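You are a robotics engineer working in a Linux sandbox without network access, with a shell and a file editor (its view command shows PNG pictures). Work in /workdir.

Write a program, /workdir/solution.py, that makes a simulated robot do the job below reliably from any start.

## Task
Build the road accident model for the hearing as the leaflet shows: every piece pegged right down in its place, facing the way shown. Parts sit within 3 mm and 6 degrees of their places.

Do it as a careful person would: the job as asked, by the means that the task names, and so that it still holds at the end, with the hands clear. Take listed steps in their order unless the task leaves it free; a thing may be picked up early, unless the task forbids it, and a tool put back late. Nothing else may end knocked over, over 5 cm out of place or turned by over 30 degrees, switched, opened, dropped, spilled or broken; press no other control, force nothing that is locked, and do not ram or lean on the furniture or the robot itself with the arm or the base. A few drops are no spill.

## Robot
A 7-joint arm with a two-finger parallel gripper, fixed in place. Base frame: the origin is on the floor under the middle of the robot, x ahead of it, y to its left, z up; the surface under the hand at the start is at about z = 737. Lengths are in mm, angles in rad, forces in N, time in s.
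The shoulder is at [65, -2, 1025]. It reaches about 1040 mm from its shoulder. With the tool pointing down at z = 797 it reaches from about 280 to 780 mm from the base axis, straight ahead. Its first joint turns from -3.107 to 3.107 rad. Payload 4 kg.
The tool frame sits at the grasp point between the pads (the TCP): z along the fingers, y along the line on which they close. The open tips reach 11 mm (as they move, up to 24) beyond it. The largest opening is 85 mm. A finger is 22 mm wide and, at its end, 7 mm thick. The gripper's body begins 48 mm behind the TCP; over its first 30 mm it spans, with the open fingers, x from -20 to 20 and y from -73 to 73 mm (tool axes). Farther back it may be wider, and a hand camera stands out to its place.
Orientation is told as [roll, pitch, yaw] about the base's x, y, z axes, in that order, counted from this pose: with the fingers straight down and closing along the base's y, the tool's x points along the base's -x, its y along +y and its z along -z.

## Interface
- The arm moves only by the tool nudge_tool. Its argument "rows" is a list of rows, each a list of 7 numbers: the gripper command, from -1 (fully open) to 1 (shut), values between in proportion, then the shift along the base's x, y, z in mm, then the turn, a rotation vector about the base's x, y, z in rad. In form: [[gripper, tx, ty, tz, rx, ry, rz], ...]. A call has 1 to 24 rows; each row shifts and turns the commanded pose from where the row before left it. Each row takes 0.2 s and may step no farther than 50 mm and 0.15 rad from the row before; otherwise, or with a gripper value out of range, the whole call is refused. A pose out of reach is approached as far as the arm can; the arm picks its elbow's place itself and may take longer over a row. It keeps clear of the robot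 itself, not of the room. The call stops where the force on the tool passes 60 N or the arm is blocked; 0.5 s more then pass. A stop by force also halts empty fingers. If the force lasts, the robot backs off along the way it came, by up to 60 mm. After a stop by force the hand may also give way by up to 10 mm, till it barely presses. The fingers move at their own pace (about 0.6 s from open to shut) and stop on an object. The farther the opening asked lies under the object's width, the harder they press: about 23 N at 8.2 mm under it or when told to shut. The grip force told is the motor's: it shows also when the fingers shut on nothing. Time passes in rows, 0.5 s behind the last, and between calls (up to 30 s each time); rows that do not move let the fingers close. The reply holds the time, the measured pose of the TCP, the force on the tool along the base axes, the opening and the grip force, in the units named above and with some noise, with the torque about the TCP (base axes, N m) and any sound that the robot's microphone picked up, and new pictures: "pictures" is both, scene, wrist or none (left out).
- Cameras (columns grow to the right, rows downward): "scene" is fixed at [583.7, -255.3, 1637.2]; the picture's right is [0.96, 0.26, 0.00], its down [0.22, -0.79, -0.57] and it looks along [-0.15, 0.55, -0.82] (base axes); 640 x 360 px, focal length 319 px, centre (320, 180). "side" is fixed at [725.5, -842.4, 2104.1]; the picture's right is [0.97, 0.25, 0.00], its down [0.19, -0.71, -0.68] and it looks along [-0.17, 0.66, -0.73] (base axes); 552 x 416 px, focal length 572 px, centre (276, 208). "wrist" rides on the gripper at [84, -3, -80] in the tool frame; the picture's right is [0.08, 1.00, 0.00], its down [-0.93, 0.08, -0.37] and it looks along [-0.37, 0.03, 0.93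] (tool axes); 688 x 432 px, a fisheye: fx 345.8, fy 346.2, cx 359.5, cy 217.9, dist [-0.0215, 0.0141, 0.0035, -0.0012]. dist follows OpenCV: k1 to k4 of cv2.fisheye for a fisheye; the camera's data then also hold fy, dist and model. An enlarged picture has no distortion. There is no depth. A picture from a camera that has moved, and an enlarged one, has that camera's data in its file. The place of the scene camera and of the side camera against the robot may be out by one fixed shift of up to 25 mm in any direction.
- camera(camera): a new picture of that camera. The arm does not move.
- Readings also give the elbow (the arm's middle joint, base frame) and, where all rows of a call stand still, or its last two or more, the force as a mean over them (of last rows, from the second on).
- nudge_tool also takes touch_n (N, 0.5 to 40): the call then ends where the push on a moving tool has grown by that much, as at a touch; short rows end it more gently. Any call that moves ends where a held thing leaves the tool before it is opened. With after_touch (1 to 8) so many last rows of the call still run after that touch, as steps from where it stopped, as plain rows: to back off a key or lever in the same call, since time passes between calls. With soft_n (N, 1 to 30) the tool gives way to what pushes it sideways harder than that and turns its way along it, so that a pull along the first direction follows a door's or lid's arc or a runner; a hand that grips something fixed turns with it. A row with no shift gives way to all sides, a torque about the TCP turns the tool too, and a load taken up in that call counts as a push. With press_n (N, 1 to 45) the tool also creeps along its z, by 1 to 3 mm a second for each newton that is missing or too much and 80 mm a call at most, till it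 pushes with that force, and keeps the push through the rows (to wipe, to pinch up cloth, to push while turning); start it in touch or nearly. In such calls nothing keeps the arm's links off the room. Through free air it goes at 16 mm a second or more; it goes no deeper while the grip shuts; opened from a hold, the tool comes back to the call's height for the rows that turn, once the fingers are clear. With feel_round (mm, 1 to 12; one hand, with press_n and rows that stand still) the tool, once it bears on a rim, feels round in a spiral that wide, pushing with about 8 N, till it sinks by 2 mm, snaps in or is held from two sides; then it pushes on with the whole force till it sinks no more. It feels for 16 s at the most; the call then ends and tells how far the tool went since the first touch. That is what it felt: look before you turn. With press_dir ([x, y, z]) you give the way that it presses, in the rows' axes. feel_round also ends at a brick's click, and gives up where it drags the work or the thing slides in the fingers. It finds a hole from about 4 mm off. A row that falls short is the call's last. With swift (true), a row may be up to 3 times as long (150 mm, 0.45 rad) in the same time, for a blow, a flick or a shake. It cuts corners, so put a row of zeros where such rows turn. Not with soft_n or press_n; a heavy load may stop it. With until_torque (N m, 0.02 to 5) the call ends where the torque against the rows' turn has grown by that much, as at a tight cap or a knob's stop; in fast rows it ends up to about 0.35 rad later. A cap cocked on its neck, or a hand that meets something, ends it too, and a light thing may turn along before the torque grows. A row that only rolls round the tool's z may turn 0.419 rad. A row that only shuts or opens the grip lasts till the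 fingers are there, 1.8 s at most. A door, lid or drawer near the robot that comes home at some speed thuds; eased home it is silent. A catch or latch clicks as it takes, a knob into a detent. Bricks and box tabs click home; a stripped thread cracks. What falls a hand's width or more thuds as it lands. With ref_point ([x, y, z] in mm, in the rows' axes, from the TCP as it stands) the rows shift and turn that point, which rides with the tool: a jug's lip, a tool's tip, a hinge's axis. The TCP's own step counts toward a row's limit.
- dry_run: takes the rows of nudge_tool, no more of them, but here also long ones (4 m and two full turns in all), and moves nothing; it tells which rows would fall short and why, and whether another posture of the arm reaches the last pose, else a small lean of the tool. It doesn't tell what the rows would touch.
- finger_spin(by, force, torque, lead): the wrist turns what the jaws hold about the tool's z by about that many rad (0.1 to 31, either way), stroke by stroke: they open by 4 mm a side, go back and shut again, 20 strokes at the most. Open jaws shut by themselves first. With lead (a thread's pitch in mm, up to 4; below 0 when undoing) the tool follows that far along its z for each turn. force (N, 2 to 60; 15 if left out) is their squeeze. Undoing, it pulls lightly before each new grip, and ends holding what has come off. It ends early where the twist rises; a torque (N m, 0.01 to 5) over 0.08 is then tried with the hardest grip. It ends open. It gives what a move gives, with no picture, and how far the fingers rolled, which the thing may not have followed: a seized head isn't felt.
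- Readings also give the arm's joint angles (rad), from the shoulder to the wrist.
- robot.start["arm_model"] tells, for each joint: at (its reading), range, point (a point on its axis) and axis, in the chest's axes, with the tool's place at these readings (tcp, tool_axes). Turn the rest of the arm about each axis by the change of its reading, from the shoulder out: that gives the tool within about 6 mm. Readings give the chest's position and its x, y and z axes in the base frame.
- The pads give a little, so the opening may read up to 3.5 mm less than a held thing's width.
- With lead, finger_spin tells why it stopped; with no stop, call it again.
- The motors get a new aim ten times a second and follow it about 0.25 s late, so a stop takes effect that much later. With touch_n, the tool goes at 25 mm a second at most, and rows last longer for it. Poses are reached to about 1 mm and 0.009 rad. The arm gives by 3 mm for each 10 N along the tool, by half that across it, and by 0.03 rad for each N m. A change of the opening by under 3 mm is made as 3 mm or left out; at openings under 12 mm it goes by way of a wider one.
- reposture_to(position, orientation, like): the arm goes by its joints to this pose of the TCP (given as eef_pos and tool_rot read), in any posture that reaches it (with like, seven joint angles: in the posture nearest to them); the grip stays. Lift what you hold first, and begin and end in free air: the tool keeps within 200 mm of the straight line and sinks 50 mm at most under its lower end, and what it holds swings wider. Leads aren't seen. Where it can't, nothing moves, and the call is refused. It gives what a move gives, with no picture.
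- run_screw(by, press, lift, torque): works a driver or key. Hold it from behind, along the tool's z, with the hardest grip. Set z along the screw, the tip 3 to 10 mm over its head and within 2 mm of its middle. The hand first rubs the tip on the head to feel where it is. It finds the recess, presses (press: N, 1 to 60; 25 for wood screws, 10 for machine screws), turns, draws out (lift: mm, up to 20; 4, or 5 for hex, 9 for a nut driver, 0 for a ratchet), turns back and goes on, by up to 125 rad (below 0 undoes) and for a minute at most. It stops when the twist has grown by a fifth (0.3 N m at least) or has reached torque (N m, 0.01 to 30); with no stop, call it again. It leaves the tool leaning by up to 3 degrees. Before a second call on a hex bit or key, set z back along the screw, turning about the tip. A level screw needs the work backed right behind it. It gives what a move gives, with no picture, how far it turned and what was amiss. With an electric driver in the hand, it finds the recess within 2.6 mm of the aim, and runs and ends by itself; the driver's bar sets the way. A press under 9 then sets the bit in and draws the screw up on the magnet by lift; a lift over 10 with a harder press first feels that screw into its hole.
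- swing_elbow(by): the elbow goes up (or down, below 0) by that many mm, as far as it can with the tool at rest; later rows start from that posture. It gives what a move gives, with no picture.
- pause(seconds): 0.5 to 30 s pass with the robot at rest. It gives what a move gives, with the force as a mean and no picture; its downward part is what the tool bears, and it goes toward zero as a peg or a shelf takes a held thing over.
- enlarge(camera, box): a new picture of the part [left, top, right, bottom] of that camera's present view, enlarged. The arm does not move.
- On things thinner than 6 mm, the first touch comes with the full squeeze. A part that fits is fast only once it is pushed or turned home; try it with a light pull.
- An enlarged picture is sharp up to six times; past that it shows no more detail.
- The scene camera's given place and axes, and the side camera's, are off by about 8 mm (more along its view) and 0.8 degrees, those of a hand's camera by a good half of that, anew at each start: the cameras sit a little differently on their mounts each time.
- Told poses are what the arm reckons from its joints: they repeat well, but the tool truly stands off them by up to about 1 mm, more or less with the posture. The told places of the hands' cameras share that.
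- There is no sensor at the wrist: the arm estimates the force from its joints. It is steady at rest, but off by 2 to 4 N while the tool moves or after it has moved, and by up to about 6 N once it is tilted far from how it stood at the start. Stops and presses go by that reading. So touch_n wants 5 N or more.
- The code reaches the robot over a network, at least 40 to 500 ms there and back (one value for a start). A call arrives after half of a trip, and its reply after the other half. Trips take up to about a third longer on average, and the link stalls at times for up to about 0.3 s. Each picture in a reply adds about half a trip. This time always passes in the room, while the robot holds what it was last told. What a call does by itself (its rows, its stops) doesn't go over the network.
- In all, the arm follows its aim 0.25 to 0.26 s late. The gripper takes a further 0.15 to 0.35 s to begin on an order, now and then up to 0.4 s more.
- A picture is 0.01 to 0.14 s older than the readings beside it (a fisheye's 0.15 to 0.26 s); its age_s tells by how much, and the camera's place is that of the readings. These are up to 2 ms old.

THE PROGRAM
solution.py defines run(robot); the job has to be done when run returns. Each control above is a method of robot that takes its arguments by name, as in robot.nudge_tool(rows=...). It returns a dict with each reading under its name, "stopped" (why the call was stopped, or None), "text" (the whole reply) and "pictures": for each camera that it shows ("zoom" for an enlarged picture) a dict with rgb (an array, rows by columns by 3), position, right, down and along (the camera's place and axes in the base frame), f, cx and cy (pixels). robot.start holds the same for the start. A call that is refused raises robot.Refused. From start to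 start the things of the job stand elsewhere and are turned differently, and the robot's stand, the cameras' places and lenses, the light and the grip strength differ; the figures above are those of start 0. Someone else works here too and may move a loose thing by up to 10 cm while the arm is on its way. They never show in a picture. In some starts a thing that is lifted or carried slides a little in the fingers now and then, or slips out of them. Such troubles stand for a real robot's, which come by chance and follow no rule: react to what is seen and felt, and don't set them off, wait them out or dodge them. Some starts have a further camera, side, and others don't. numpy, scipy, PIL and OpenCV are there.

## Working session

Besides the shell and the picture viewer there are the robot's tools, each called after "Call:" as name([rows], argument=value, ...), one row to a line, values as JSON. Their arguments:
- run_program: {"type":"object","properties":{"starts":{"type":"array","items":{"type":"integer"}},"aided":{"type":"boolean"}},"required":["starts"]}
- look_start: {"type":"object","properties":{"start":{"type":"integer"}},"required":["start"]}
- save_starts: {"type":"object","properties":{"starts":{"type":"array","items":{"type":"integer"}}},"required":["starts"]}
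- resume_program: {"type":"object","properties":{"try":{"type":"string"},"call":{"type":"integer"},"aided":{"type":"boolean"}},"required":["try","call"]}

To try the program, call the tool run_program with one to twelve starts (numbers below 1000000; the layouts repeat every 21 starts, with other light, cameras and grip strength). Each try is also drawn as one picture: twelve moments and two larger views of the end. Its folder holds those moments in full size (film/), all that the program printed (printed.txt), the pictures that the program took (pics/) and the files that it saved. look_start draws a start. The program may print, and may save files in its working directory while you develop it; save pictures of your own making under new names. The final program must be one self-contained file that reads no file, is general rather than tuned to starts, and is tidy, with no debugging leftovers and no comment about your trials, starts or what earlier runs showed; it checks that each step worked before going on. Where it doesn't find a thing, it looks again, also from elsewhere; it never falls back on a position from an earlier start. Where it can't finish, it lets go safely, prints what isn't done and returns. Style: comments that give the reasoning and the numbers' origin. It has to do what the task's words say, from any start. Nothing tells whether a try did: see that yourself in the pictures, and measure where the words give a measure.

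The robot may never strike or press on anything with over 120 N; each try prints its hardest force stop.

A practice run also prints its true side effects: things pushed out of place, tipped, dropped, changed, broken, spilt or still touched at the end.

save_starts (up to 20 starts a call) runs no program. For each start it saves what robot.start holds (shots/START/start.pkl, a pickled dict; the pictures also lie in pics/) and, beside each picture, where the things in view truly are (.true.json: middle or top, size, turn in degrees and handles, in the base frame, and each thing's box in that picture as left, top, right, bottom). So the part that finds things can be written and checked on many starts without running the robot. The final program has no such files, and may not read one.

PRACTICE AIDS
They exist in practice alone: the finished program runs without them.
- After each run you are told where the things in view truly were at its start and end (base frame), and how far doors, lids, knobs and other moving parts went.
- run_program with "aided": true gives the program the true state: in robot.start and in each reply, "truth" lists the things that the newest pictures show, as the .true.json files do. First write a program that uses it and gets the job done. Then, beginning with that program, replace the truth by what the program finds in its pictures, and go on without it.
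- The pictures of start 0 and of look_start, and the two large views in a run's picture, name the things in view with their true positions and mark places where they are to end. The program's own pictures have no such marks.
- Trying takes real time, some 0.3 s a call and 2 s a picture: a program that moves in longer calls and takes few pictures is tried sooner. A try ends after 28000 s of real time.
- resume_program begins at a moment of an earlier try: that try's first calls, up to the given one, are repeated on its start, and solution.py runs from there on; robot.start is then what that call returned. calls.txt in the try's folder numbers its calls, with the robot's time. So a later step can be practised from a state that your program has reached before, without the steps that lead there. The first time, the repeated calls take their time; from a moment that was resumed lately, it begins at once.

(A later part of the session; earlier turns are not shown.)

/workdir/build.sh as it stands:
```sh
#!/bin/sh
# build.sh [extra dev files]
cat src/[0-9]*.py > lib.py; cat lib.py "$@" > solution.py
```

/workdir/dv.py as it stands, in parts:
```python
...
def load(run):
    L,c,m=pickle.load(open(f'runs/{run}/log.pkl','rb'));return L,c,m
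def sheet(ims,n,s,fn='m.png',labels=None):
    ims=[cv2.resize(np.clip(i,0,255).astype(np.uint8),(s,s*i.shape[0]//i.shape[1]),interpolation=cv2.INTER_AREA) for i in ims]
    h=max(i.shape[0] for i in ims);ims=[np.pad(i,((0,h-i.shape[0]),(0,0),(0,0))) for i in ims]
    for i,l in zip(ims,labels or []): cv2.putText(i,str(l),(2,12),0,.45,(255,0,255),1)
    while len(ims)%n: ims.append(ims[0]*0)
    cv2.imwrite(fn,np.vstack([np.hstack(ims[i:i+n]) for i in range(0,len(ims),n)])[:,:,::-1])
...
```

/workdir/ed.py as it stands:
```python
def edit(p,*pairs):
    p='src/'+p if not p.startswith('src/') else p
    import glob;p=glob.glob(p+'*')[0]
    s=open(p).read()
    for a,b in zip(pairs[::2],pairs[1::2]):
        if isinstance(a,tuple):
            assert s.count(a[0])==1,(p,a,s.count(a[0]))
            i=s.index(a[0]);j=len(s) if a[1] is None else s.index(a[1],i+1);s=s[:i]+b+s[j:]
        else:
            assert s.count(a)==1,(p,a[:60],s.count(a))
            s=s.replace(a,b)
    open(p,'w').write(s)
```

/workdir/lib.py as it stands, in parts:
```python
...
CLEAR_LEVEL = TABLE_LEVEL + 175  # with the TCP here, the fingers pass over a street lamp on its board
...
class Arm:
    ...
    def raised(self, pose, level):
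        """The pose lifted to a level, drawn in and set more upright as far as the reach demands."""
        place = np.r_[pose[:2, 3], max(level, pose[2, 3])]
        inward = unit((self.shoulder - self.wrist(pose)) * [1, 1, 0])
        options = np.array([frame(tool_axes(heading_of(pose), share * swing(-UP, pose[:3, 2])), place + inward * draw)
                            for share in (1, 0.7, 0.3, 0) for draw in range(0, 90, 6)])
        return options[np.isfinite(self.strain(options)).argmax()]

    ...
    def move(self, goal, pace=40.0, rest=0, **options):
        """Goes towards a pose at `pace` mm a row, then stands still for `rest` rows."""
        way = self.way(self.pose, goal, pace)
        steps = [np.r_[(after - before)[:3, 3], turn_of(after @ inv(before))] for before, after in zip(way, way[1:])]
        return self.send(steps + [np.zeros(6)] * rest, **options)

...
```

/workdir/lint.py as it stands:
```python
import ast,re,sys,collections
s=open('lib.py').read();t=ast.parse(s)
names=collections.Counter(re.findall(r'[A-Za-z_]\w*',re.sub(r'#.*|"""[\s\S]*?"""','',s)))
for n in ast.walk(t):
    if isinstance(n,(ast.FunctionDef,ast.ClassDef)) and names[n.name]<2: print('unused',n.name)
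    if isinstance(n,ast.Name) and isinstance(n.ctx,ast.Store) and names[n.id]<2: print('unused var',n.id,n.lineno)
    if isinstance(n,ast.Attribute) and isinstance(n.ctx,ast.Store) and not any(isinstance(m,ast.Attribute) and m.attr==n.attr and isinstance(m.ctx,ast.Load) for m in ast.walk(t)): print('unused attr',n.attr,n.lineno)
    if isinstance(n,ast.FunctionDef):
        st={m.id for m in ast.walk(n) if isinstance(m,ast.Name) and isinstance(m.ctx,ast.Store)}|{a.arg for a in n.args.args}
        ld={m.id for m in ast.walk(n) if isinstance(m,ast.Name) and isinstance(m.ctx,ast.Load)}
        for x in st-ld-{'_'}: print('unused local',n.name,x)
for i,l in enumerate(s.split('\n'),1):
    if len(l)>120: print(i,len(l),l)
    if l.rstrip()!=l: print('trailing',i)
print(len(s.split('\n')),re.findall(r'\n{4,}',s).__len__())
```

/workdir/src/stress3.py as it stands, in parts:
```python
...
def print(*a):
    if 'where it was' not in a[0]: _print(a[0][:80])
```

View /workdir/runs/025_start406/film.png

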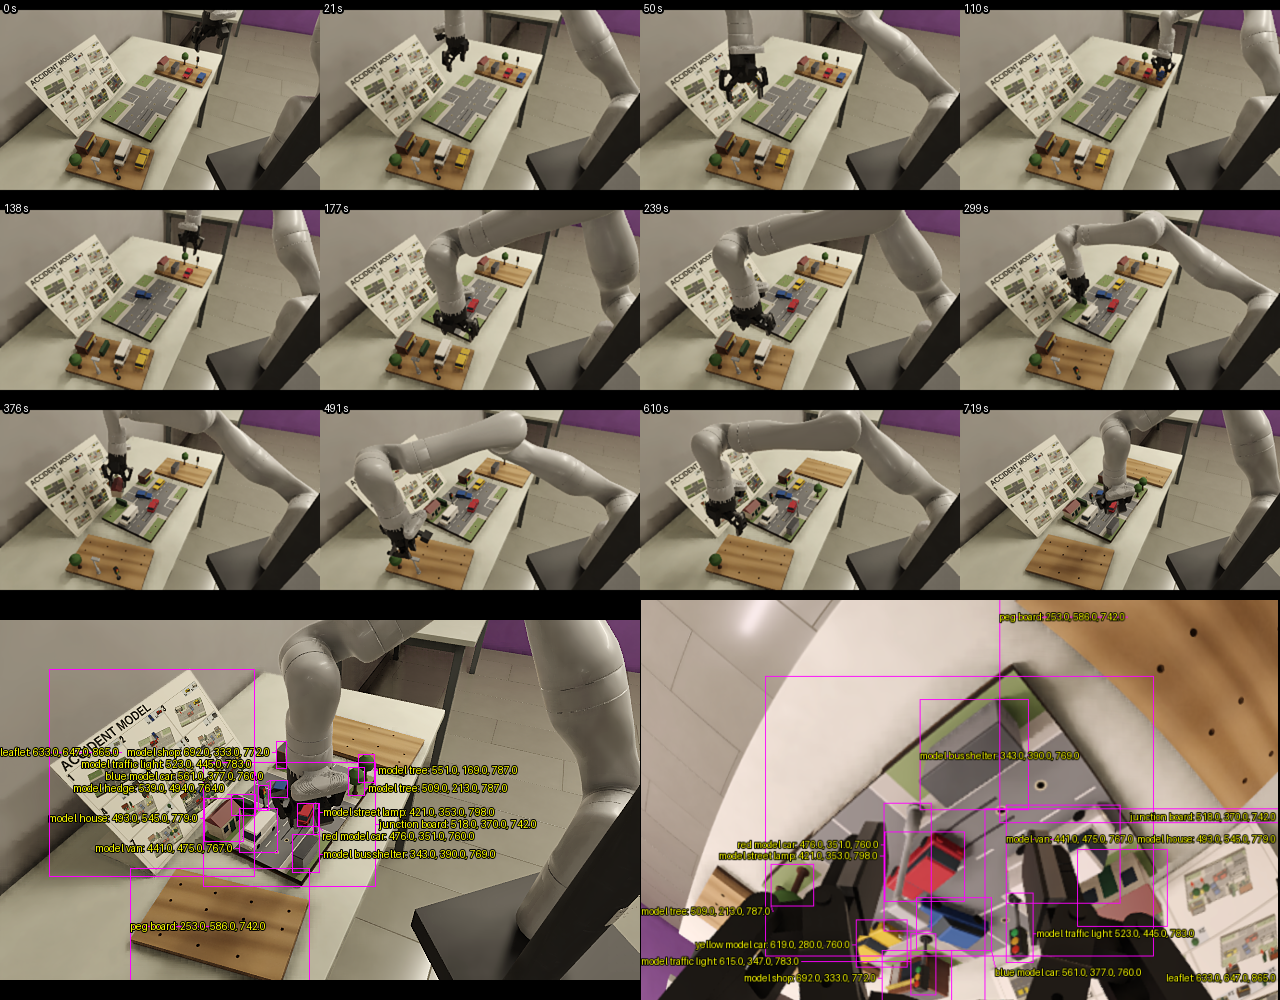

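```bash
cd /workdir && python - <<'E'
import pickle,glob
L=pickle.load(open('runs/004_start3/log.pkl','rb'))
print([(i,l[0]) for i,l in enumerate(L)])
E
ls runs/004_start3/pics | head -60 | tr '\n' ' '; ls runs/025_start406/pics | grep png | tail -14| tr '\n' ' '; cat leafall.py; grep -n "def sheet" -A12 dv.py
```

```text
[(0, 'leaf'), (1, 'leaf'), (2, 'leaf'), (3, 'leaf'), (4, 'leaf'), (5, 'leaf'), (6, 'leaf'), (7, 'leaf'), (8, 'leaf'), (9, 'leaf'), (10, 'leaf'), (11, 'board'), (12, 'board'), (13, 'board'), (14, 'board'), (15, 'board'), (16, 'board'), (17, 'board'), (18, 'board'), (19, 'board'), (20, 'board'), (21, 'board'), (22, 'board'), (23, 'board'), (24, 'board'), (25, 'board'), (26, 'board'), (27, 'board'), (28, 'board'), (29, 'board'), (30, 'board'), (31, 'board'), (32, 'board'), (33, 'board'), (34, 'board'), (35, 'board'), (36, 'board'), (37, 'board'), (38, 'board'), (39, 'board'), (40, 'board'), (41, 'board'), (42, 'board')]
000_scene.json 000_scene.png 000_side.json 000_side.png 000_wrist.json 000_wrist.png 003_wrist.json 003_wrist.png 004_zoom.json 004_zoom.png 005_zoom.json 005_zoom.png 007_zoom.json 007_zoom.png 008_zoom.json 008_zoom.png 009_zoom.json 009_zoom.png 010_zoom.json 010_zoom.png 011_zoom.json 011_zoom.png 012_zoom.json 012_zoom.png 013_zoom.json 013_zoom.png 014_zoom.json 014_zoom.png 018_wrist.json 018_wrist.png 019_zoom.json 019_zoom.png 020_zoom.json 020_zoom.png 021_zoom.json 021_zoom.png 022_zoom.json 022_zoom.png 023_zoom.json 023_zoom.png 024_zoom.json 024_zoom.png 026_zoom.json 026_zoom.png 030_wrist.json 030_wrist.png 031_zoom.json 031_zoom.png 032_zoom.json 032_zoom.png 033_zoom.json 033_zoom.png 034_zoom.json 034_zoom.png 035_zoom.json 035_zoom.png 036_zoom.json 036_zoom.png 037_zoom.json 037_zoom.png 377_zoom.png 379_zoom.png 381_zoom.png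 383_zoom.png 386_zoom.png 388_zoom.png 390_zoom.png 392_zoom.png 394_zoom.png 396_zoom.png 398_zoom.png 400_zoom.png 402_zoom.png 405_zoom.png import cv2,numpy as np,pickle,glob
im=cv2.imread('runs/004_start3/pics/004_zoom.png')
H=cv2.getPerspectiveTransform(np.float32([[612,471],[160,511],[143,211],[557,147]]),np.float32([[0,0],[420,0],[420,297],[0,297]]))
T=cv2.cvtColor(cv2.warpPerspective(im,H,(420,297)),cv2.COLOR_BGR2GRAY)
T=cv2.GaussianBlur(T,(0,0),1.0)
f=cv2.AffineFeature_create(cv2.SIFT_create(),3);k1,d1=f.detectAndCompute(T,None)
out=[]
for s in list(range(23))+[42]:
    I=pickle.load(open(f'shots/{s}/start.pkl','rb'))['pictures']['side']['rgb'];I=cv2.resize(I,None,fx=2,fy=2,interpolation=cv2.INTER_CUBIC)
    k2,d2=cv2.SIFT_create().detectAndCompute(cv2.cvtColor(I,cv2.COLOR_RGB2GRAY),None)
    m=sorted(cv2.BFMatcher().match(d2,d1),key=lambda x:x.distance)[:80]
    H,i=cv2.findHomography(np.float32([k1[x.trainIdx].pt for x in m]),np.float32([k2[x.queryIdx].pt for x in m]),cv2.RANSAC,3)
    S=np.array([[1/1.6,0,280],[0,1/1.6,200],[0,0,1]])
    out.append(cv2.warpPerspective(I,H@S,(210,150),flags=cv2.WARP_INVERSE_MAP|cv2.INTER_CUBIC))
cv2.imwrite('m2.png',np.vstack([np.hstack(out[i:i+6]) for i in range(0,24,6)])[:,:,::-1])
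12:def sheet(ims,n,s,fn='m.png',labels=None):
13-    ims=[cv2.resize(np.clip(i,0,255).astype(np.uint8),(s,s*i.shape[0]//i.shape[1]),interpolation=cv2.INTER_AREA) for i in ims]
14-    h=max(i.shape[0] for i in ims);ims=[np.pad(i,((0,h-i.shape[0]),(0,0),(0,0))) for i in ims]
15-    for i,l in zip(ims,labels or []): cv2.putText(i,str(l),(2,12),0,.45,(255,0,255),1)
16-    while len(ims)%n: ims.append(ims[0]*0)
17-    cv2.imwrite(fn,np.vstack([np.hstack(ims[i:i+n]) for i in range(0,len(ims),n)])[:,:,::-1])
18-class Pic(dict):
19-    def __missing__(s,k):
20-        if k=='rgb': return cv2.imread(s['file'])[:,:,::-1]
21-        raise KeyError(k)
22-def rec(run):
23-    d=glob.glob(f'runs/{run}')[0];L=pickle.load(open(d+'/rec.pkl','rb'));F={}
24-    for f in sorted(glob.glob(d+'/pics/*.png'),key=lambda f:int(f.split('/')[-1].split('_')[0])): F.setdefault(f.split('_')[-1][:-4],[]).append(f)
```

```bash
cd /workdir && rm -f m.png && python - <<'E'
from dv import *
F=[f'runs/004_start3/pics/{n:03}_zoom.png' for n in (4,7,8,9,10,11,12,13,14)]
sheet([cv2.imread(f)[::-1,::-1,::-1] for f in F],3,500)
E
```

```text
(no output)
```

View /workdir/m.png

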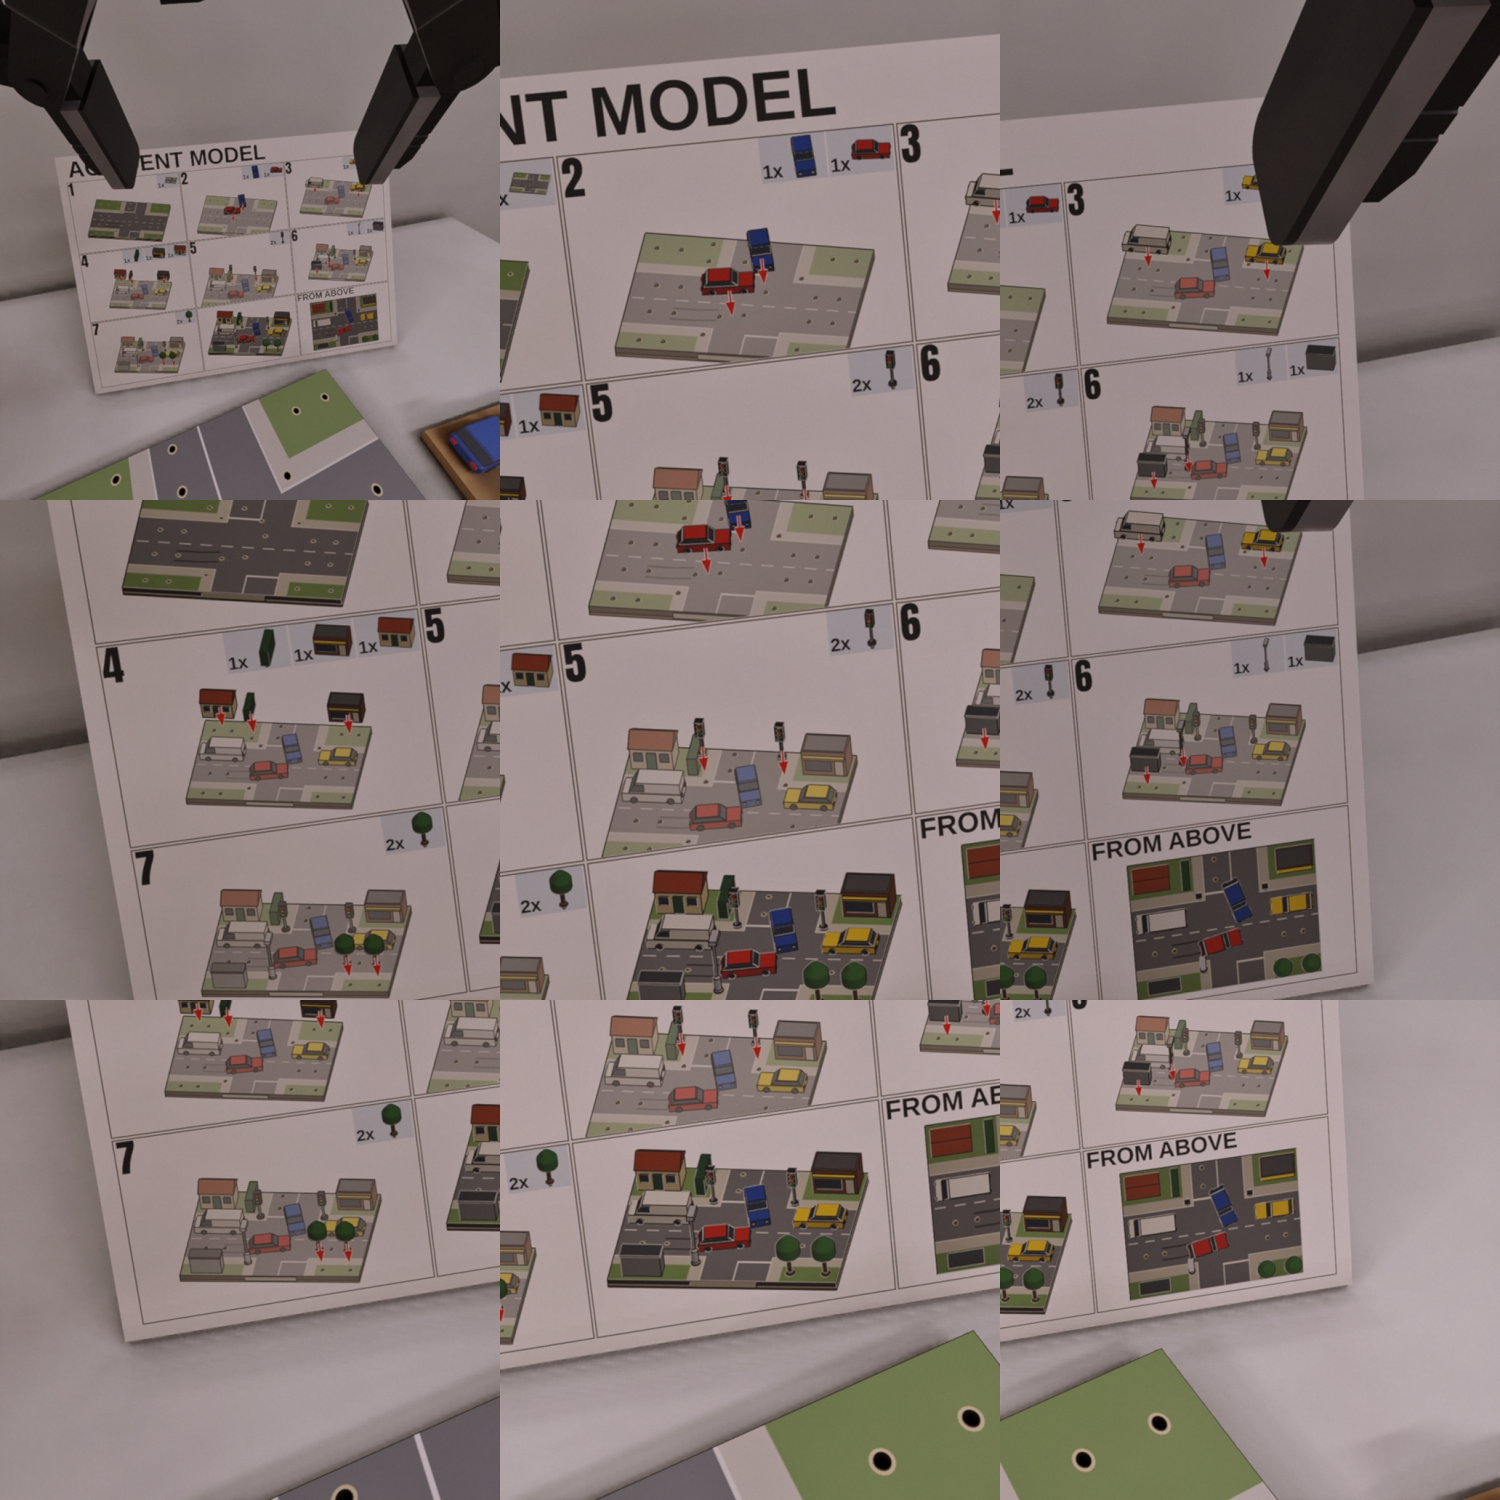

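```bash
cd /workdir && rm -f m.png && python - <<'E'
from dv import *
R=lambda f:cv2.imread(f)[:,:,::-1]
a=R('runs/004_start3/pics/014_zoom.png')[::-1,::-1][160:450,145:435];b=R('runs/004_start3/pics/013_zoom.png')[::-1,::-1][110:500,135:525]
ims=[cv2.resize(i,(640,640),interpolation=cv2.INTER_CUBIC) for i in (a,b)]+[R(f'runs/025_start406/pics/{n}_zoom.png') for n in (383,386)]
sheet(ims,2,620)
E
```

```text
(no output)
```

View /workdir/m.png

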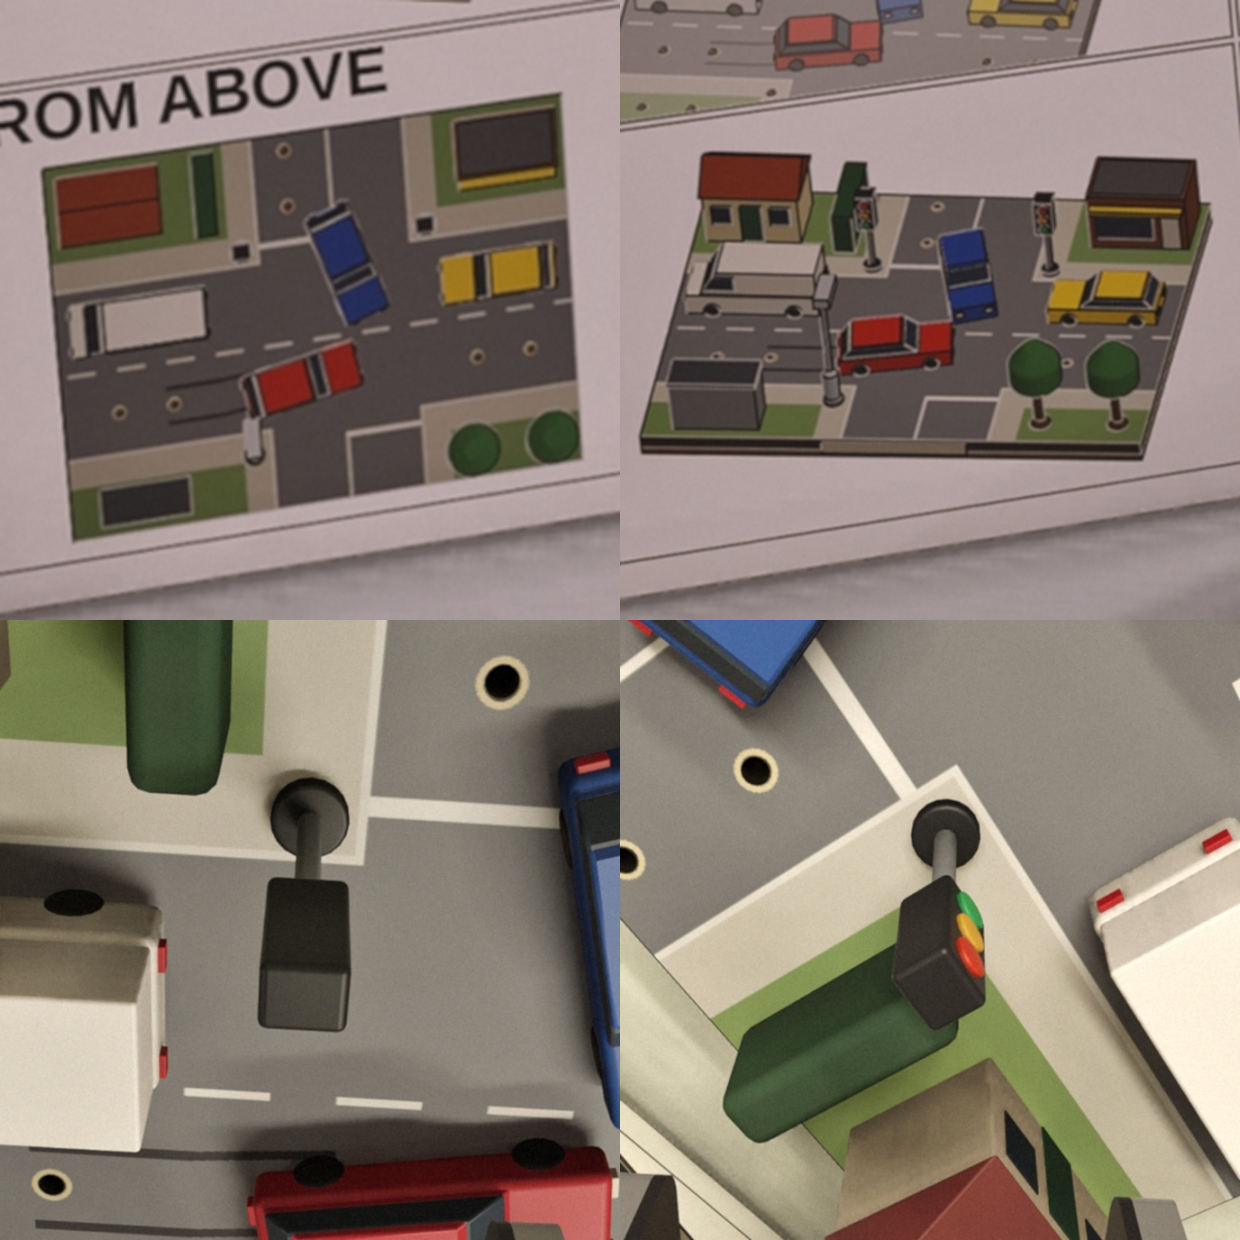

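```bash
cd /workdir && python - <<'E'
from ed import edit
edit('90_','''            if all(piece.placed for piece in pieces):
                return
''','''            if all(piece.placed for piece in pieces):
                return

    def withdraw(self):
        """Leaves the hand well clear of the model."""
        self.arm.move(self.arm.raised(self.arm.pose, CLEAR_LEVEL + 150), pace=25)
''','''    left = [piece.name''','''    builder.withdraw()
    left = [piece.name''')
E
./build.sh && cmp lib.py solution.py && python lint.py && python -c "import solution" && cp solution.py old/final_b.py; tail -22 solution.py
```

```text
1926 0
            for piece in pieces:
                if not piece.placed:
                    piece.missing = False
                    self.bring(piece)
            retried(self.workplace.inspect)
            if all(piece.placed for piece in pieces):
                return

    def withdraw(self):
        """Leaves the hand well clear of the model."""
        self.arm.move(self.arm.raised(self.arm.pose, CLEAR_LEVEL + 150), pace=25)


def run(robot):
    builder = Builder(robot)
    try:
        builder.build()
    except (Trouble, robot.Refused) as trouble:
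        print(f"Stopped: {trouble}.")
    builder.withdraw()
    left = [piece.name for piece in builder.workplace.pieces if not piece.placed]
    print(f"Not in place: {', '.join(left)}." if left else "The model is built.")
```

Call:
run_program(starts=[412,413,414,415,416,417,418,419,420,50002,700003,987654], aided=false)

```text
start 412: the program ran to its end; ended at 828 s after 392 calls; force stops 0; side effects: none; picture: runs/026_start412/film.png
truly, at the start (base frame, mm): junction board middle [559.0, 372.0, 740.0], turned -39.0 degrees; blue model car middle [259.0, 556.0, 758.0], turned -38.0 degrees; model van middle [694.0, 13.0, 765.0], turned 125.0 degrees; model hedge middle [760.0, 60.0, 762.0], turned 125.0 degrees; model shop middle [822.0, 104.0, 770.0], turned -55.0 degrees; model traffic light middle [625.0, 76.0, 781.0], turned 85.0 degrees; model street lamp middle [683.0, 118.0, 796.0], turned -55.0 degrees; model tree middle [755.0, 169.0, 785.0], turned -84.0 degrees; yellow model car middle [629.0, -33.0, 758.0], turned -55.0 degrees; red model car middle [209.0, 494.0, 758.0], turned 141.0 degrees; model bus shelter middle [309.0, 619.0, 767.0], turned 141.0 degrees; model house middle [358.0, 681.0, 777.0], turned 141.0 degrees; model traffic light middle [318.0, 483.0, 781.0], turned 106.0 degrees; model tree middle [368.0, 546.0, 785.0], turned 22.0 degrees; peg board middle [307.0, 569.0, 740.0], turned -39.0 degrees
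truly, at the end (base frame, mm): junction board middle [558.0, 371.0, 740.0], turned -39.0 degrees; blue model car middle [599.0, 384.0, 758.0], turned -111.0 degrees; model van middle [467.0, 465.0, 765.0], turned 140.0 degrees; model hedge middle [562.0, 496.0, 762.0], turned -129.0 degrees; model shop middle [735.0, 358.0, 770.0], turned -39.0 degrees; model traffic light middle [552.0, 446.0, 781.0], turned -40.0 degrees; model street lamp middle [463.0, 340.0, 796.0], turned 141.0 degrees; model tree middle [570.0, 214.0, 785.0], turned -112.0 degrees; yellow model car middle [670.0, 295.0, 758.0], turned 140.0 degrees; red model car middle [518.0, 346.0, 758.0], turned -30.0 degrees; model bus shelter middle [381.0, 367.0, 767.0], turned 141.0 degrees; model house middle [510.0, 541.0, 777.0], turned -39.0 degrees; model traffic light middle [657.0, 361.0, 781.0], turned -40.0 degrees; model tree middle [616.0, 176.0, 785.0], turned 25.0 degrees; peg board middle [307.0, 569.0, 740.0], turned -39.0 degrees
The model is built.

start 413: the program ran to its end; ended at 941 s after 438 calls; force stops 0; side effects: none; picture: runs/026_start413/film.png
truly, at the start (base frame, mm): junction board middle [439.0, 355.0, 756.0], turned -55.0 degrees; blue model car middle [714.0, 158.0, 774.0], turned 138.0 degrees; model van middle [144.0, 568.0, 781.0], turned 110.0 degrees; model hedge middle [220.0, 595.0, 778.0], turned 110.0 degrees; model shop middle [292.0, 621.0, 786.0], turned -70.0 degrees; model traffic light middle [95.0, 648.0, 797.0], turned 6.0 degrees; model street lamp middle [161.0, 672.0, 812.0], turned -70.0 degrees; model tree middle [245.0, 702.0, 801.0], turned 84.0 degrees; yellow model car middle [69.0, 541.0, 774.0],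 turned -71.0 degrees; red model car middle [660.0, 99.0, 774.0], turned 138.0 degrees; model bus shelter middle [768.0, 218.0, 783.0], turned 138.0 degrees; model house middle [822.0, 277.0, 793.0], turned 138.0 degrees; model traffic light middle [769.0, 82.0, 797.0], turned 50.0 degrees; model tree middle [823.0, 141.0, 801.0], turned -17.0 degrees; peg board middle [172.0, 610.0, 756.0], turned -70.0 degrees
truly, at the end (base frame, mm): junction board middle [439.0, 355.0, 756.0], turned -55.0 degrees; blue model car middle [482.0, 356.0, 774.0], turned -127.0 degrees; model van middle [378.0, 471.0, 781.0], turned 125.0 degrees; model hedge middle [478.0, 474.0, 778.0], turned -146.0 degrees; model shop middle [606.0, 293.0, 786.0], turned -55.0 degrees; model traffic light middle [531.0, 317.0, 797.0], turned -55.0 degrees; model street lamp middle [340.0, 351.0, 812.0], turned 124.0 degrees; model tree middle [407.0, 201.0, 801.0], turned -146.0 degrees; yellow model car middle [526.0, 251.0, 774.0], turned 125.0 degrees; red model car middle [394.0, 342.0, 774.0], turned -45.0 degrees; model bus shelter middle [268.0, 400.0, 783.0], turned 125.0 degrees; model house middle [440.0, 531.0, 793.0], turned -55.0 degrees; model traffic light middle [454.0, 429.0, 797.0], turned -56.0 degrees; model tree middle [442.0, 151.0, 801.0], turned 80.0 degrees; peg board middle [172.0, 610.0, 756.0], turned -70.0 degrees
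yellow car: stopped in row 6: the held thing left the tool; the commanded pose is now the measured one
yellow car: stopped in row 8: the held thing left the tool; the commanded pose is now the measured one
The model is built.

start 414: the program ran to its end; ended at 816 s after 390 calls; force stops 0; side effects: none; picture: runs/026_start414/film.png
truly, at the start (base frame, mm): junction board middle [473.0, 382.0, 742.0], turned -35.0 degrees; blue model car middle [156.0, 440.0, 761.0], turned 142.0 degrees; model van middle [205.0, 503.0, 768.0], turned 142.0 degrees; model hedge middle [255.0, 565.0, 764.0], turned 142.0 degrees; model shop middle [303.0, 625.0, 772.0], turned -38.0 degrees; model traffic light middle [121.0, 544.0, 784.0], turned 148.0 degrees; model street lamp middle [165.0, 600.0, 799.0], turned -35.0 degrees; model tree middle [220.0, 670.0, 787.0], turned -151.0 degrees; yellow model car middle [694.0, 197.0, 761.0], turned 136.0 degrees; red model car middle [637.0, 140.0, 761.0], turned 135.0 degrees; model bus shelter middle [750.0, 254.0, 770.0], turned 135.0 degrees; model house middle [806.0, 311.0, 779.0], turned 135.0 degrees; model traffic light middle [745.0, 118.0, 784.0], turned -37.0 degrees; model tree middle [801.0, 175.0, 787.0], turned 100.0 degrees; peg board middle [743.0, 204.0, 742.0], turned -45.0 degrees
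truly, at the end (base frame, mm): junction board middle [473.0, 383.0, 742.0], turned -35.0 degrees; blue model car middle [514.0, 399.0, 761.0], turned -107.0 degrees; model van middle [376.0, 471.0, 768.0], turned 145.0 degrees; model hedge middle [468.0, 508.0, 764.0], turned -125.0 degrees; model shop middle [651.0, 383.0, 772.0], turned -35.0 degrees; model traffic light middle [462.0, 458.0, 784.0], turned -35.0 degrees; model street lamp middle [381.0, 346.0, 799.0], turned 145.0 degrees; model tree middle [496.0, 228.0, 787.0], turned -153.0 degrees; yellow model car middle [591.0, 316.0, 761.0], turned 145.0 degrees; red model car middle [436.0, 356.0, 761.0], turned -25.0 degrees; model bus shelter middle [297.0, 367.0, 770.0], turned 144.0 degrees; model house middle [413.0, 550.0, 779.0], turned -35.0 degrees; model traffic light middle [573.0, 380.0, 784.0], turned -35.0 degrees; model tree middle [545.0, 193.0, 787.0], turned 175.0 degrees; peg board middle [207.0, 553.0, 742.0], turned -39.0 degrees; leaflet middle [641.0, 618.0, 866.0], turned -34.0 degrees
The model is built.

start 415: the program ran to its end; ended at 772 s after 363 calls; force stops 0; side effects: none; picture: runs/026_start415/film.png
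truly, at the start (base frame, mm): junction board middle [565.0, 323.0, 745.0], turned -55.0 degrees; blue model car middle [217.0, 447.0, 764.0], turned 124.0 degrees; model van middle [283.0, 492.0, 771.0], turned 124.0 degrees; model hedge middle [349.0, 537.0, 767.0], turned 124.0 degrees; model shop middle [413.0, 580.0, 775.0], turned -56.0 degrees; model traffic light middle [215.0, 557.0, 787.0], turned 125.0 degrees; model street lamp middle [274.0, 597.0, 802.0], turned -56.0 degrees; model tree middle [347.0, 647.0, 790.0], turned 95.0 degrees; yellow model car middle [684.0, 56.0, 764.0], turned -55.0 degrees; red model car middle [619.0, 10.0, 764.0], turned -55.0 degrees; model bus shelter middle [750.0, 102.0, 773.0], turned 125.0 degrees; model house middle [815.0, 148.0, 782.0], turned 125.0 degrees; model traffic light middle [721.0, -31.0, 787.0], turned 78.0 degrees; model tree middle [787.0, 15.0, 790.0], turned 158.0 degrees; peg board middle [734.0, 55.0, 745.0], turned -55.0 degrees
truly, at the end (base frame, mm): junction board middle [566.0, 323.0, 745.0], turned -55.0 degrees; blue model car middle [609.0, 324.0, 764.0], turned -127.0 degrees; model van middle [505.0, 439.0, 771.0], turned 125.0 degrees; model hedge middle [605.0, 442.0, 767.0], turned -145.0 degrees; model shop middle [732.0, 261.0, 775.0], turned -55.0 degrees; model traffic light middle [582.0, 397.0, 787.0], turned -55.0 degrees; model street lamp middle [467.0, 321.0, 802.0], turned 125.0 degrees; model tree middle [533.0, 169.0, 790.0], turned -87.0 degrees; yellow model car middle [652.0, 219.0, 764.0], turned 125.0 degrees; red model car middle [521.0, 310.0, 764.0], turned -45.0 degrees; model bus shelter middle [395.0, 370.0, 773.0], turned 125.0 degrees; model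 house middle [567.0, 500.0, 782.0], turned -56.0 degrees; model traffic light middle [658.0, 286.0, 787.0], turned -55.0 degrees; model tree middle [568.0, 120.0, 790.0], turned -155.0 degrees; peg board middle [299.0, 539.0, 745.0], turned -56.0 degrees
The model is built.

start 416: the program ran to its end; ended at 727 s after 357 calls; force stops 0; side effects: none; picture: runs/026_start416/film.png
truly, at the start (base frame, mm): junction board middle [507.0, 313.0, 750.0], turned -54.0 degrees; blue model car middle [627.0, 55.0, 769.0], turned 130.0 degrees; model van middle [236.0, 541.0, 776.0], turned 134.0 degrees; model hedge middle [293.0, 596.0, 772.0], turned -46.0 degrees; model shop middle [349.0, 649.0, 780.0], turned -46.0 degrees; model traffic light middle [157.0, 593.0, 792.0], turned -134.0 degrees; model street lamp middle [209.0, 642.0, 807.0], turned -46.0 degrees; model tree middle [273.0, 704.0, 795.0], turned 132.0 degrees; yellow model car middle [178.0, 485.0, 769.0], turned 133.0 degrees; red model car middle [688.0, 106.0, 769.0], turned 130.0 degrees; model bus shelter middle [749.0, 158.0, 778.0], turned 130.0 degrees; model house middle [810.0, 210.0, 787.0], turned 130.0 degrees; model traffic light middle [732.0, 23.0, 792.0], turned -10.0 degrees; model tree middle [793.0, 75.0, 795.0], turned 107.0 degrees; peg board middle [738.0, 109.0, 750.0], turned -50.0 degrees
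truly, at the end (base frame, mm): junction board middle [507.0, 313.0, 750.0], turned -54.0 degrees; blue model car middle [551.0, 315.0, 769.0], turned -126.0 degrees; model van middle [444.0, 428.0, 776.0], turned 126.0 degrees; model hedge middle [543.0, 433.0, 772.0], turned 36.0 degrees; model shop middle [675.0, 255.0, 780.0], turned -54.0 degrees; model traffic light middle [521.0, 387.0, 792.0], turned -54.0 degrees; model street lamp middle [409.0, 308.0, 807.0], turned 126.0 degrees; model tree middle [514.0, 110.0, 795.0], turned 36.0 degrees; yellow model car middle [597.0, 211.0, 769.0], turned 126.0 degrees; red model car middle [463.0, 300.0, 769.0], turned -44.0 degrees; model bus shelter middle [336.0, 355.0, 778.0], turned 126.0 degrees; model house middle [505.0, 490.0, 787.0], turned -54.0 degrees; model traffic light middle [601.0, 278.0, 792.0], turned -54.0 degrees; model tree middle [479.0, 159.0, 795.0], turned 83.0 degrees
The model is built.

start 417: the program ran to its end; ended at 808 s after 406 calls; force stops 0; side effects: none; picture: runs/026_start417/film.png
truly, at the start (base frame, mm): junction board middle [432.0, 357.0, 754.0], turned -35.0 degrees; blue model car middle [612.0, 139.0, 773.0], turned -34.0 degrees; model van middle [161.0, 564.0, 780.0], turned 131.0 degrees; model hedge middle [222.0, 617.0, 776.0], turned 131.0 degrees; model shop middle [279.0, 667.0, 784.0], turned -49.0 degrees; model traffic light middle [86.0, 620.0, 796.0], turned 96.0 degrees; model street lamp middle [139.0, 667.0, 811.0], turned -49.0 degrees; model tree middle [206.0, 725.0, 799.0], turned -78.0 degrees; yellow model car middle [101.0, 511.0, 773.0], turned -50.0 degrees; red model car middle [658.0, 204.0, 773.0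], turned 145.0 degrees; model bus shelter middle [704.0, 269.0, 782.0], turned 145.0 degrees; model house middle [750.0, 335.0, 791.0], turned -34.0 degrees; model traffic light middle [721.0, 135.0, 796.0], turned 53.0 degrees; model tree middle [768.0, 200.0, 799.0], turned 109.0 degrees; peg board middle [705.0, 219.0, 754.0], turned -35.0 degrees
truly, at the end (base frame, mm): junction board middle [432.0, 358.0, 754.0], turned -35.0 degrees; blue model car middle [472.0, 374.0, 773.0], turned -107.0 degrees; model van middle [335.0, 445.0, 780.0], turned 146.0 degrees; model hedge middle [426.0, 483.0, 776.0], turned -125.0 degrees; model shop middle [610.0, 358.0, 784.0], turned -35.0 degrees; model traffic light middle [421.0, 433.0, 796.0], turned -35.0 degrees; model street lamp middle [340.0, 320.0, 811.0], turned 145.0 degrees; model tree middle [505.0, 168.0, 799.0], turned 131.0 degrees; yellow model car middle [550.0, 291.0, 773.0], turned 145.0 degrees; red model car middle [394.0, 330.0, 773.0], turned -25.0 degrees; model bus shelter middle [256.0, 341.0, 782.0], turned 145.0 degrees; model house middle [371.0, 524.0, 791.0], turned -35.0 degrees; model traffic light middle [531.0, 356.0, 796.0], turned -34.0 degrees; model tree middle [456.0, 203.0, 799.0], turned 101.0 degrees
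The model is built.

start 418: the program ran to its end; ended at 722 s after 389 calls; force stops 0; side effects: none; picture: runs/026_start418/film.png
truly, at the start (base frame, mm): junction board middle [482.0, 329.0, 746.0], turned -51.0 degrees; blue model car middle [236.0, 475.0, 765.0], turned -48.0 degrees; model van middle [294.0, 530.0, 772.0], turned 133.0 degrees; model hedge middle [353.0, 585.0, 768.0], turned 133.0 degrees; model shop middle [408.0, 637.0, 776.0], turned -46.0 degrees; model traffic light middle [217.0, 583.0, 788.0], turned -103.0 degrees; model street lamp middle [269.0, 632.0, 803.0], turned -47.0 degrees; model tree middle [333.0, 693.0, 791.0], turned 86.0 degrees; yellow model car middle [717.0, 86.0, 765.0], turned -57.0 degrees; red model car middle [650.0, 42.0, 765.0], turned -57.0 degrees; model bus shelter middle [784.0, 129.0, 774.0], turned 123.0 degrees; model house middle [851.0, 173.0, 783.0], turned 123.0 degrees; model traffic light middle [750.0, -2.0, 788.0], turned 135.0 degrees; model tree middle [818.0, 41.0, 791.0], turned -27.0 degrees; peg board middle [303.0, 579.0, 746.0], turned -47.0 degrees
truly, at the end (base frame, mm): junction board middle [482.0, 329.0, 746.0], turned -51.0 degrees; blue model car middle [525.0, 333.0, 765.0], turned -123.0 degrees; model van middle [412.0, 440.0, 772.0], turned 129.0 degrees; model hedge middle [511.0, 451.0, 768.0], turned -141.0 degrees; model shop middle [653.0, 281.0, 776.0], turned -51.0 degrees; model traffic light middle [492.0, 404.0, 788.0], turned -51.0 degrees; model street lamp middle [384.0, 319.0, 803.0], turned 129.0 degrees; model tree middle [463.0, 174.0, 791.0], turned -157.0 degrees; yellow model car middle [577.0, 233.0, 765.0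], turned 129.0 degrees; red model car middle [439.0, 313.0, 765.0], turned -41.0 degrees; model bus shelter middle [308.0, 361.0, 774.0], turned 129.0 degrees; model house middle [469.0, 506.0, 783.0], turned -51.0 degrees; model traffic light middle [577.0, 300.0, 788.0], turned -50.0 degrees; model tree middle [500.0, 127.0, 791.0], turned 40.0 degrees; peg board middle [303.0, 579.0, 746.0], turned -47.0 degrees
The model is built.

start 419: the program ran to its end; ended at 638 s after 356 calls; force stops 0; side effects: none; picture: runs/026_start419/film.png
truly, at the start (base frame, mm): junction board middle [490.0, 364.0, 756.0], turned -47.0 degrees; blue model car middle [636.0, 78.0, 774.0], turned 132.0 degrees; model van middle [219.0, 499.0, 781.0], turned 136.0 degrees; model hedge middle [275.0, 557.0, 778.0], turned 136.0 degrees; model shop middle [327.0, 612.0, 786.0], turned -44.0 degrees; model traffic light middle [139.0, 547.0, 797.0], turned -26.0 degrees; model street lamp middle [188.0, 599.0, 812.0], turned -44.0 degrees; model tree middle [249.0, 663.0, 801.0], turned 102.0 degrees; yellow model car middle [696.0, 131.0, 774.0], turned 132.0 degrees; red model car middle [164.0, 441.0, 774.0], turned -43.0 degrees; model bus shelter middle [756.0, 185.0, 783.0], turned 132.0 degrees; model house middle [815.0, 238.0, 793.0], turned 132.0 degrees; model traffic light middle [742.0, 49.0, 797.0], turned -52.0 degrees; model tree middle [802.0, 103.0, 801.0], turned 171.0 degrees; peg board middle [746.0, 136.0, 756.0], turned -48.0 degrees
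truly, at the end (base frame, mm): junction board middle [490.0, 364.0, 756.0], turned -47.0 degrees; blue model car middle [533.0, 370.0, 774.0], turned -119.0 degrees; model van middle [414.0, 470.0, 781.0], turned 133.0 degrees; model hedge middle [512.0, 487.0, 778.0], turned -137.0 degrees; model shop middle [664.0, 325.0, 786.0], turned -47.0 degrees; model traffic light middle [587.0, 340.0, 797.0], turned -47.0 degrees; model street lamp middle [393.0, 347.0, 812.0], turned 133.0 degrees; model tree middle [480.0, 207.0, 801.0], turned 102.0 degrees; yellow model car middle [591.0, 273.0, 774.0], turned 133.0 degrees; red model car middle [447.0, 345.0, 774.0], turned -37.0 degrees; model bus shelter middle [315.0, 385.0, 783.0], turned 133.0 degrees; model house middle [467.0, 539.0, 793.0], turned -47.0 degrees; model traffic light middle [496.0, 439.0, 797.0], turned -47.0 degrees; model tree middle [521.0, 162.0, 801.0], turned -107.0 degrees; peg board middle [225.0, 548.0, 756.0], turned -44.0 degrees
The model is built.

start 420: the program ran to its end; ended at 709 s after 358 calls; force stops 0; side effects: none; picture: runs/026_start420/film.png
truly, at the start (base frame, mm): junction board middle [492.0, 319.0, 749.0], turned -46.0 degrees; blue model car middle [665.0, 14.0, 767.0], turned -47.0 degrees; model van middle [273.0, 528.0, 774.0], turned 150.0 degrees; model hedge middle [314.0, 597.0, 771.0], turned 150.0 degrees; model shop middle [352.0, 663.0, 779.0], turned -30.0 degrees; model traffic light middle [184.0, 557.0, 790.0], turned -166.0 degrees; model street lamp middle [220.0, 618.0, 805.0], turned -28.0 degrees; model tree middle [265.0, 695.0, 794.0], turned -60.0 degrees; yellow model car middle [606.0, -40.0, 767.0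], turned 132.0 degrees; red model car middle [233.0, 459.0, 767.0], turned -31.0 degrees; model bus shelter middle [724.0, 68.0, 776.0], turned 132.0 degrees; model house middle [783.0, 122.0, 786.0], turned 132.0 degrees; model traffic light middle [712.0, -67.0, 790.0], turned 17.0 degrees; model tree middle [771.0, -13.0, 794.0], turned -162.0 degrees; peg board middle [268.0, 577.0, 749.0], turned -30.0 degrees
truly, at the end (base frame, mm): junction board middle [492.0, 319.0, 749.0], turned -46.0 degrees; blue model car middle [535.0, 327.0, 767.0], turned -118.0 degrees; model van middle [413.0, 424.0, 774.0], turned 134.0 degrees; model hedge middle [511.0, 444.0, 771.0], turned -136.0 degrees; model shop middle [666.0, 285.0, 779.0], turned -46.0 degrees; model traffic light middle [495.0, 395.0, 790.0], turned -46.0 degrees; model street lamp middle [395.0, 300.0, 805.0], turned 134.0 degrees; model tree middle [485.0, 163.0, 794.0], turned 133.0 degrees; yellow model car middle [594.0, 231.0, 767.0], turned 134.0 degrees; red model car middle [450.0, 300.0, 767.0], turned -36.0 degrees; model bus shelter middle [316.0, 338.0, 776.0], turned 134.0 degrees; model house middle [464.0, 495.0, 786.0], turned -46.0 degrees; model traffic light middle [589.0, 298.0, 790.0], turned -46.0 degrees; model tree middle [527.0, 120.0, 794.0], turned 118.0 degrees; peg board middle [268.0, 578.0, 749.0], turned -30.0 degrees
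The model is built.

start 50002: the program ran to its end; ended at 656 s after 361 calls; force stops 0; side effects: none; picture: runs/026_start50002/film.png
truly, at the start (base frame, mm): junction board middle [500.0, 357.0, 744.0], turned -33.0 degrees; blue model car middle [630.0, 15.0, 763.0], turned 135.0 degrees; model van middle [266.0, 557.0, 770.0], turned 148.0 degrees; model hedge middle [309.0, 624.0, 766.0], turned 148.0 degrees; model shop middle [349.0, 689.0, 774.0], turned -32.0 degrees; model traffic light middle [178.0, 589.0, 786.0], turned -11.0 degrees; model street lamp middle [215.0, 649.0, 801.0], turned -32.0 degrees; model tree middle [263.0, 724.0, 789.0], turned -83.0 degrees; yellow model car middle [685.0, 72.0, 763.0], turned -44.0 degrees; red model car middle [224.0, 489.0, 763.0], turned -31.0 degrees; model bus shelter middle [741.0, 130.0, 772.0], turned 136.0 degrees; model house middle [796.0, 187.0, 781.0], turned 136.0 degrees; model traffic light middle [737.0, -6.0, 786.0], turned -95.0 degrees; model tree middle [793.0, 52.0, 789.0], turned -2.0 degrees
truly, at the end (base frame, mm): junction board middle [500.0, 357.0, 744.0], turned -33.0 degrees; blue model car middle [541.0, 374.0, 763.0], turned -105.0 degrees; model van middle [401.0, 441.0, 770.0], turned 147.0 degrees; model hedge middle [492.0, 482.0, 766.0], turned -123.0 degrees; model shop middle [678.0, 361.0, 774.0], turned -34.0 degrees; model traffic light middle [488.0, 431.0, 786.0], turned -34.0 degrees; model street lamp middle [410.0, 317.0, 801.0], turned 146.0 degrees; model tree middle [528.0, 202.0, 789.0], turned 112.0 degrees; yellow model car middle [620.0, 292.0, 763.0], turned 146.0 degrees; red model car middle [464.0, 328.0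, 763.0], turned -23.0 degrees; model bus shelter middle [325.0, 336.0, 772.0], turned 146.0 degrees; model house middle [435.0, 522.0, 781.0], turned -33.0 degrees; model traffic light middle [600.0, 357.0, 786.0], turned -33.0 degrees; model tree middle [578.0, 169.0, 789.0], turned -80.0 degrees; peg board middle [262.0, 607.0, 744.0], turned -32.0 degrees
The model is built.

start 700003: the program ran to its end; ended at 638 s after 360 calls; force stops 0; side effects: none; picture: runs/026_start700003/film.png
truly, at the start (base frame, mm): junction board middle [519.0, 290.0, 751.0], turned -53.0 degrees; blue model car middle [797.0, 143.0, 769.0], turned -40.0 degrees; model van middle [745.0, 82.0, 776.0], turned -40.0 degrees; model hedge middle [694.0, 21.0, 773.0], turned -40.0 degrees; model shop middle [644.0, -37.0, 781.0], turned 140.0 degrees; model traffic light middle [828.0, 38.0, 792.0], turned -89.0 degrees; model street lamp middle [783.0, -16.0, 807.0], turned 140.0 degrees; model tree middle [725.0, -84.0, 796.0], turned 124.0 degrees; yellow model car middle [329.0, 542.0, 769.0], turned -69.0 degrees; red model car middle [403.0, 571.0, 769.0], turned -69.0 degrees; model bus shelter middle [254.0, 513.0, 778.0], turned -69.0 degrees; model house middle [179.0, 484.0, 788.0], turned -69.0 degrees; model traffic light middle [314.0, 635.0, 792.0], turned -67.0 degrees; model tree middle [239.0, 606.0, 796.0], turned -17.0 degrees; peg board middle [280.0, 555.0, 751.0], turned 111.0 degrees
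truly, at the end (base frame, mm): junction board middle [519.0, 290.0, 751.0], turned -53.0 degrees; blue model car middle [563.0, 293.0, 769.0], turned -125.0 degrees; model van middle [455.0, 404.0, 776.0], turned 127.0 degrees; model hedge middle [554.0, 411.0, 773.0], turned -143.0 degrees; model shop middle [688.0, 235.0, 781.0], turned -53.0 degrees; model traffic light middle [613.0, 257.0, 792.0], turned -52.0 degrees; model street lamp middle [421.0, 284.0, 807.0], turned 127.0 degrees; model tree middle [529.0, 88.0, 796.0], turned -66.0 degrees; yellow model car middle [610.0, 189.0, 769.0], turned 127.0 degrees; red model car middle [475.0, 276.0, 769.0], turned -43.0 degrees; model bus shelter middle [347.0, 329.0, 778.0], turned 127.0 degrees; model house middle [514.0, 467.0, 788.0], turned -53.0 degrees; model traffic light middle [532.0, 365.0, 792.0], turned -52.0 degrees; model tree middle [493.0, 135.0, 796.0], turned 8.0 degrees; peg board middle [280.0, 555.0, 751.0], turned 111.0 degrees
The model is built.

start 987654: the program ran to its end; ended at 661 s after 362 calls; force stops 0; side effects: none; picture: runs/026_start987654/film.png
truly, at the start (base frame, mm): junction board middle [503.0, 358.0, 747.0], turned -40.0 degrees; blue model car middle [721.0, 167.0, 765.0], turned -48.0 degrees; model van middle [662.0, 113.0, 772.0], turned -48.0 degrees; model hedge middle [603.0, 59.0, 769.0], turned -48.0 degrees; model shop middle [546.0, 8.0, 777.0], turned 132.0 degrees; model traffic light middle [739.0, 59.0, 788.0], turned -62.0 degrees; model street lamp middle [686.0, 11.0, 803.0], turned 132.0 degrees; model tree middle [620.0, -49.0, 792.0], turned 117.0 degrees; yellow model car middle [359.0, 670.0, 765.0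], turned -46.0 degrees; red model car middle [302.0, 615.0, 765.0], turned -46.0 degrees; model bus shelter middle [244.0, 559.0, 774.0], turned -46.0 degrees; model house middle [187.0, 503.0, 784.0], turned -45.0 degrees; model traffic light middle [252.0, 695.0, 788.0], turned -157.0 degrees; model tree middle [195.0, 639.0, 792.0], turned -137.0 degrees; peg board middle [653.0, 64.0, 747.0], turned 132.0 degrees; leaflet middle [781.0, 483.0, 870.0], turned -54.0 degrees
truly, at the end (base frame, mm): junction board middle [503.0, 358.0, 747.0], turned -40.0 degrees; blue model car middle [545.0, 371.0, 765.0], turned -112.0 degrees; model van middle [414.0, 455.0, 772.0], turned 139.0 degrees; model hedge middle [510.0, 484.0, 769.0], turned -130.0 degrees; model shop middle [680.0, 342.0, 777.0], turned -40.0 degrees; model traffic light middle [602.0, 347.0, 788.0], turned -40.0 degrees; model street lamp middle [408.0, 330.0, 803.0], turned 140.0 degrees; model tree middle [558.0, 163.0, 792.0], turned -41.0 degrees; yellow model car middle [614.0, 281.0, 765.0], turned 140.0 degrees; red model car middle [463.0, 335.0, 765.0], turned -30.0 degrees; model bus shelter middle [327.0, 359.0, 774.0], turned 140.0 degrees; model house middle [458.0, 530.0, 784.0], turned -40.0 degrees; model traffic light middle [499.0, 434.0, 788.0], turned -40.0 degrees; model tree middle [512.0, 202.0, 792.0], turned 40.0 degrees; peg board middle [252.0, 608.0, 747.0], turned 134.0 degrees
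The model is built.
```

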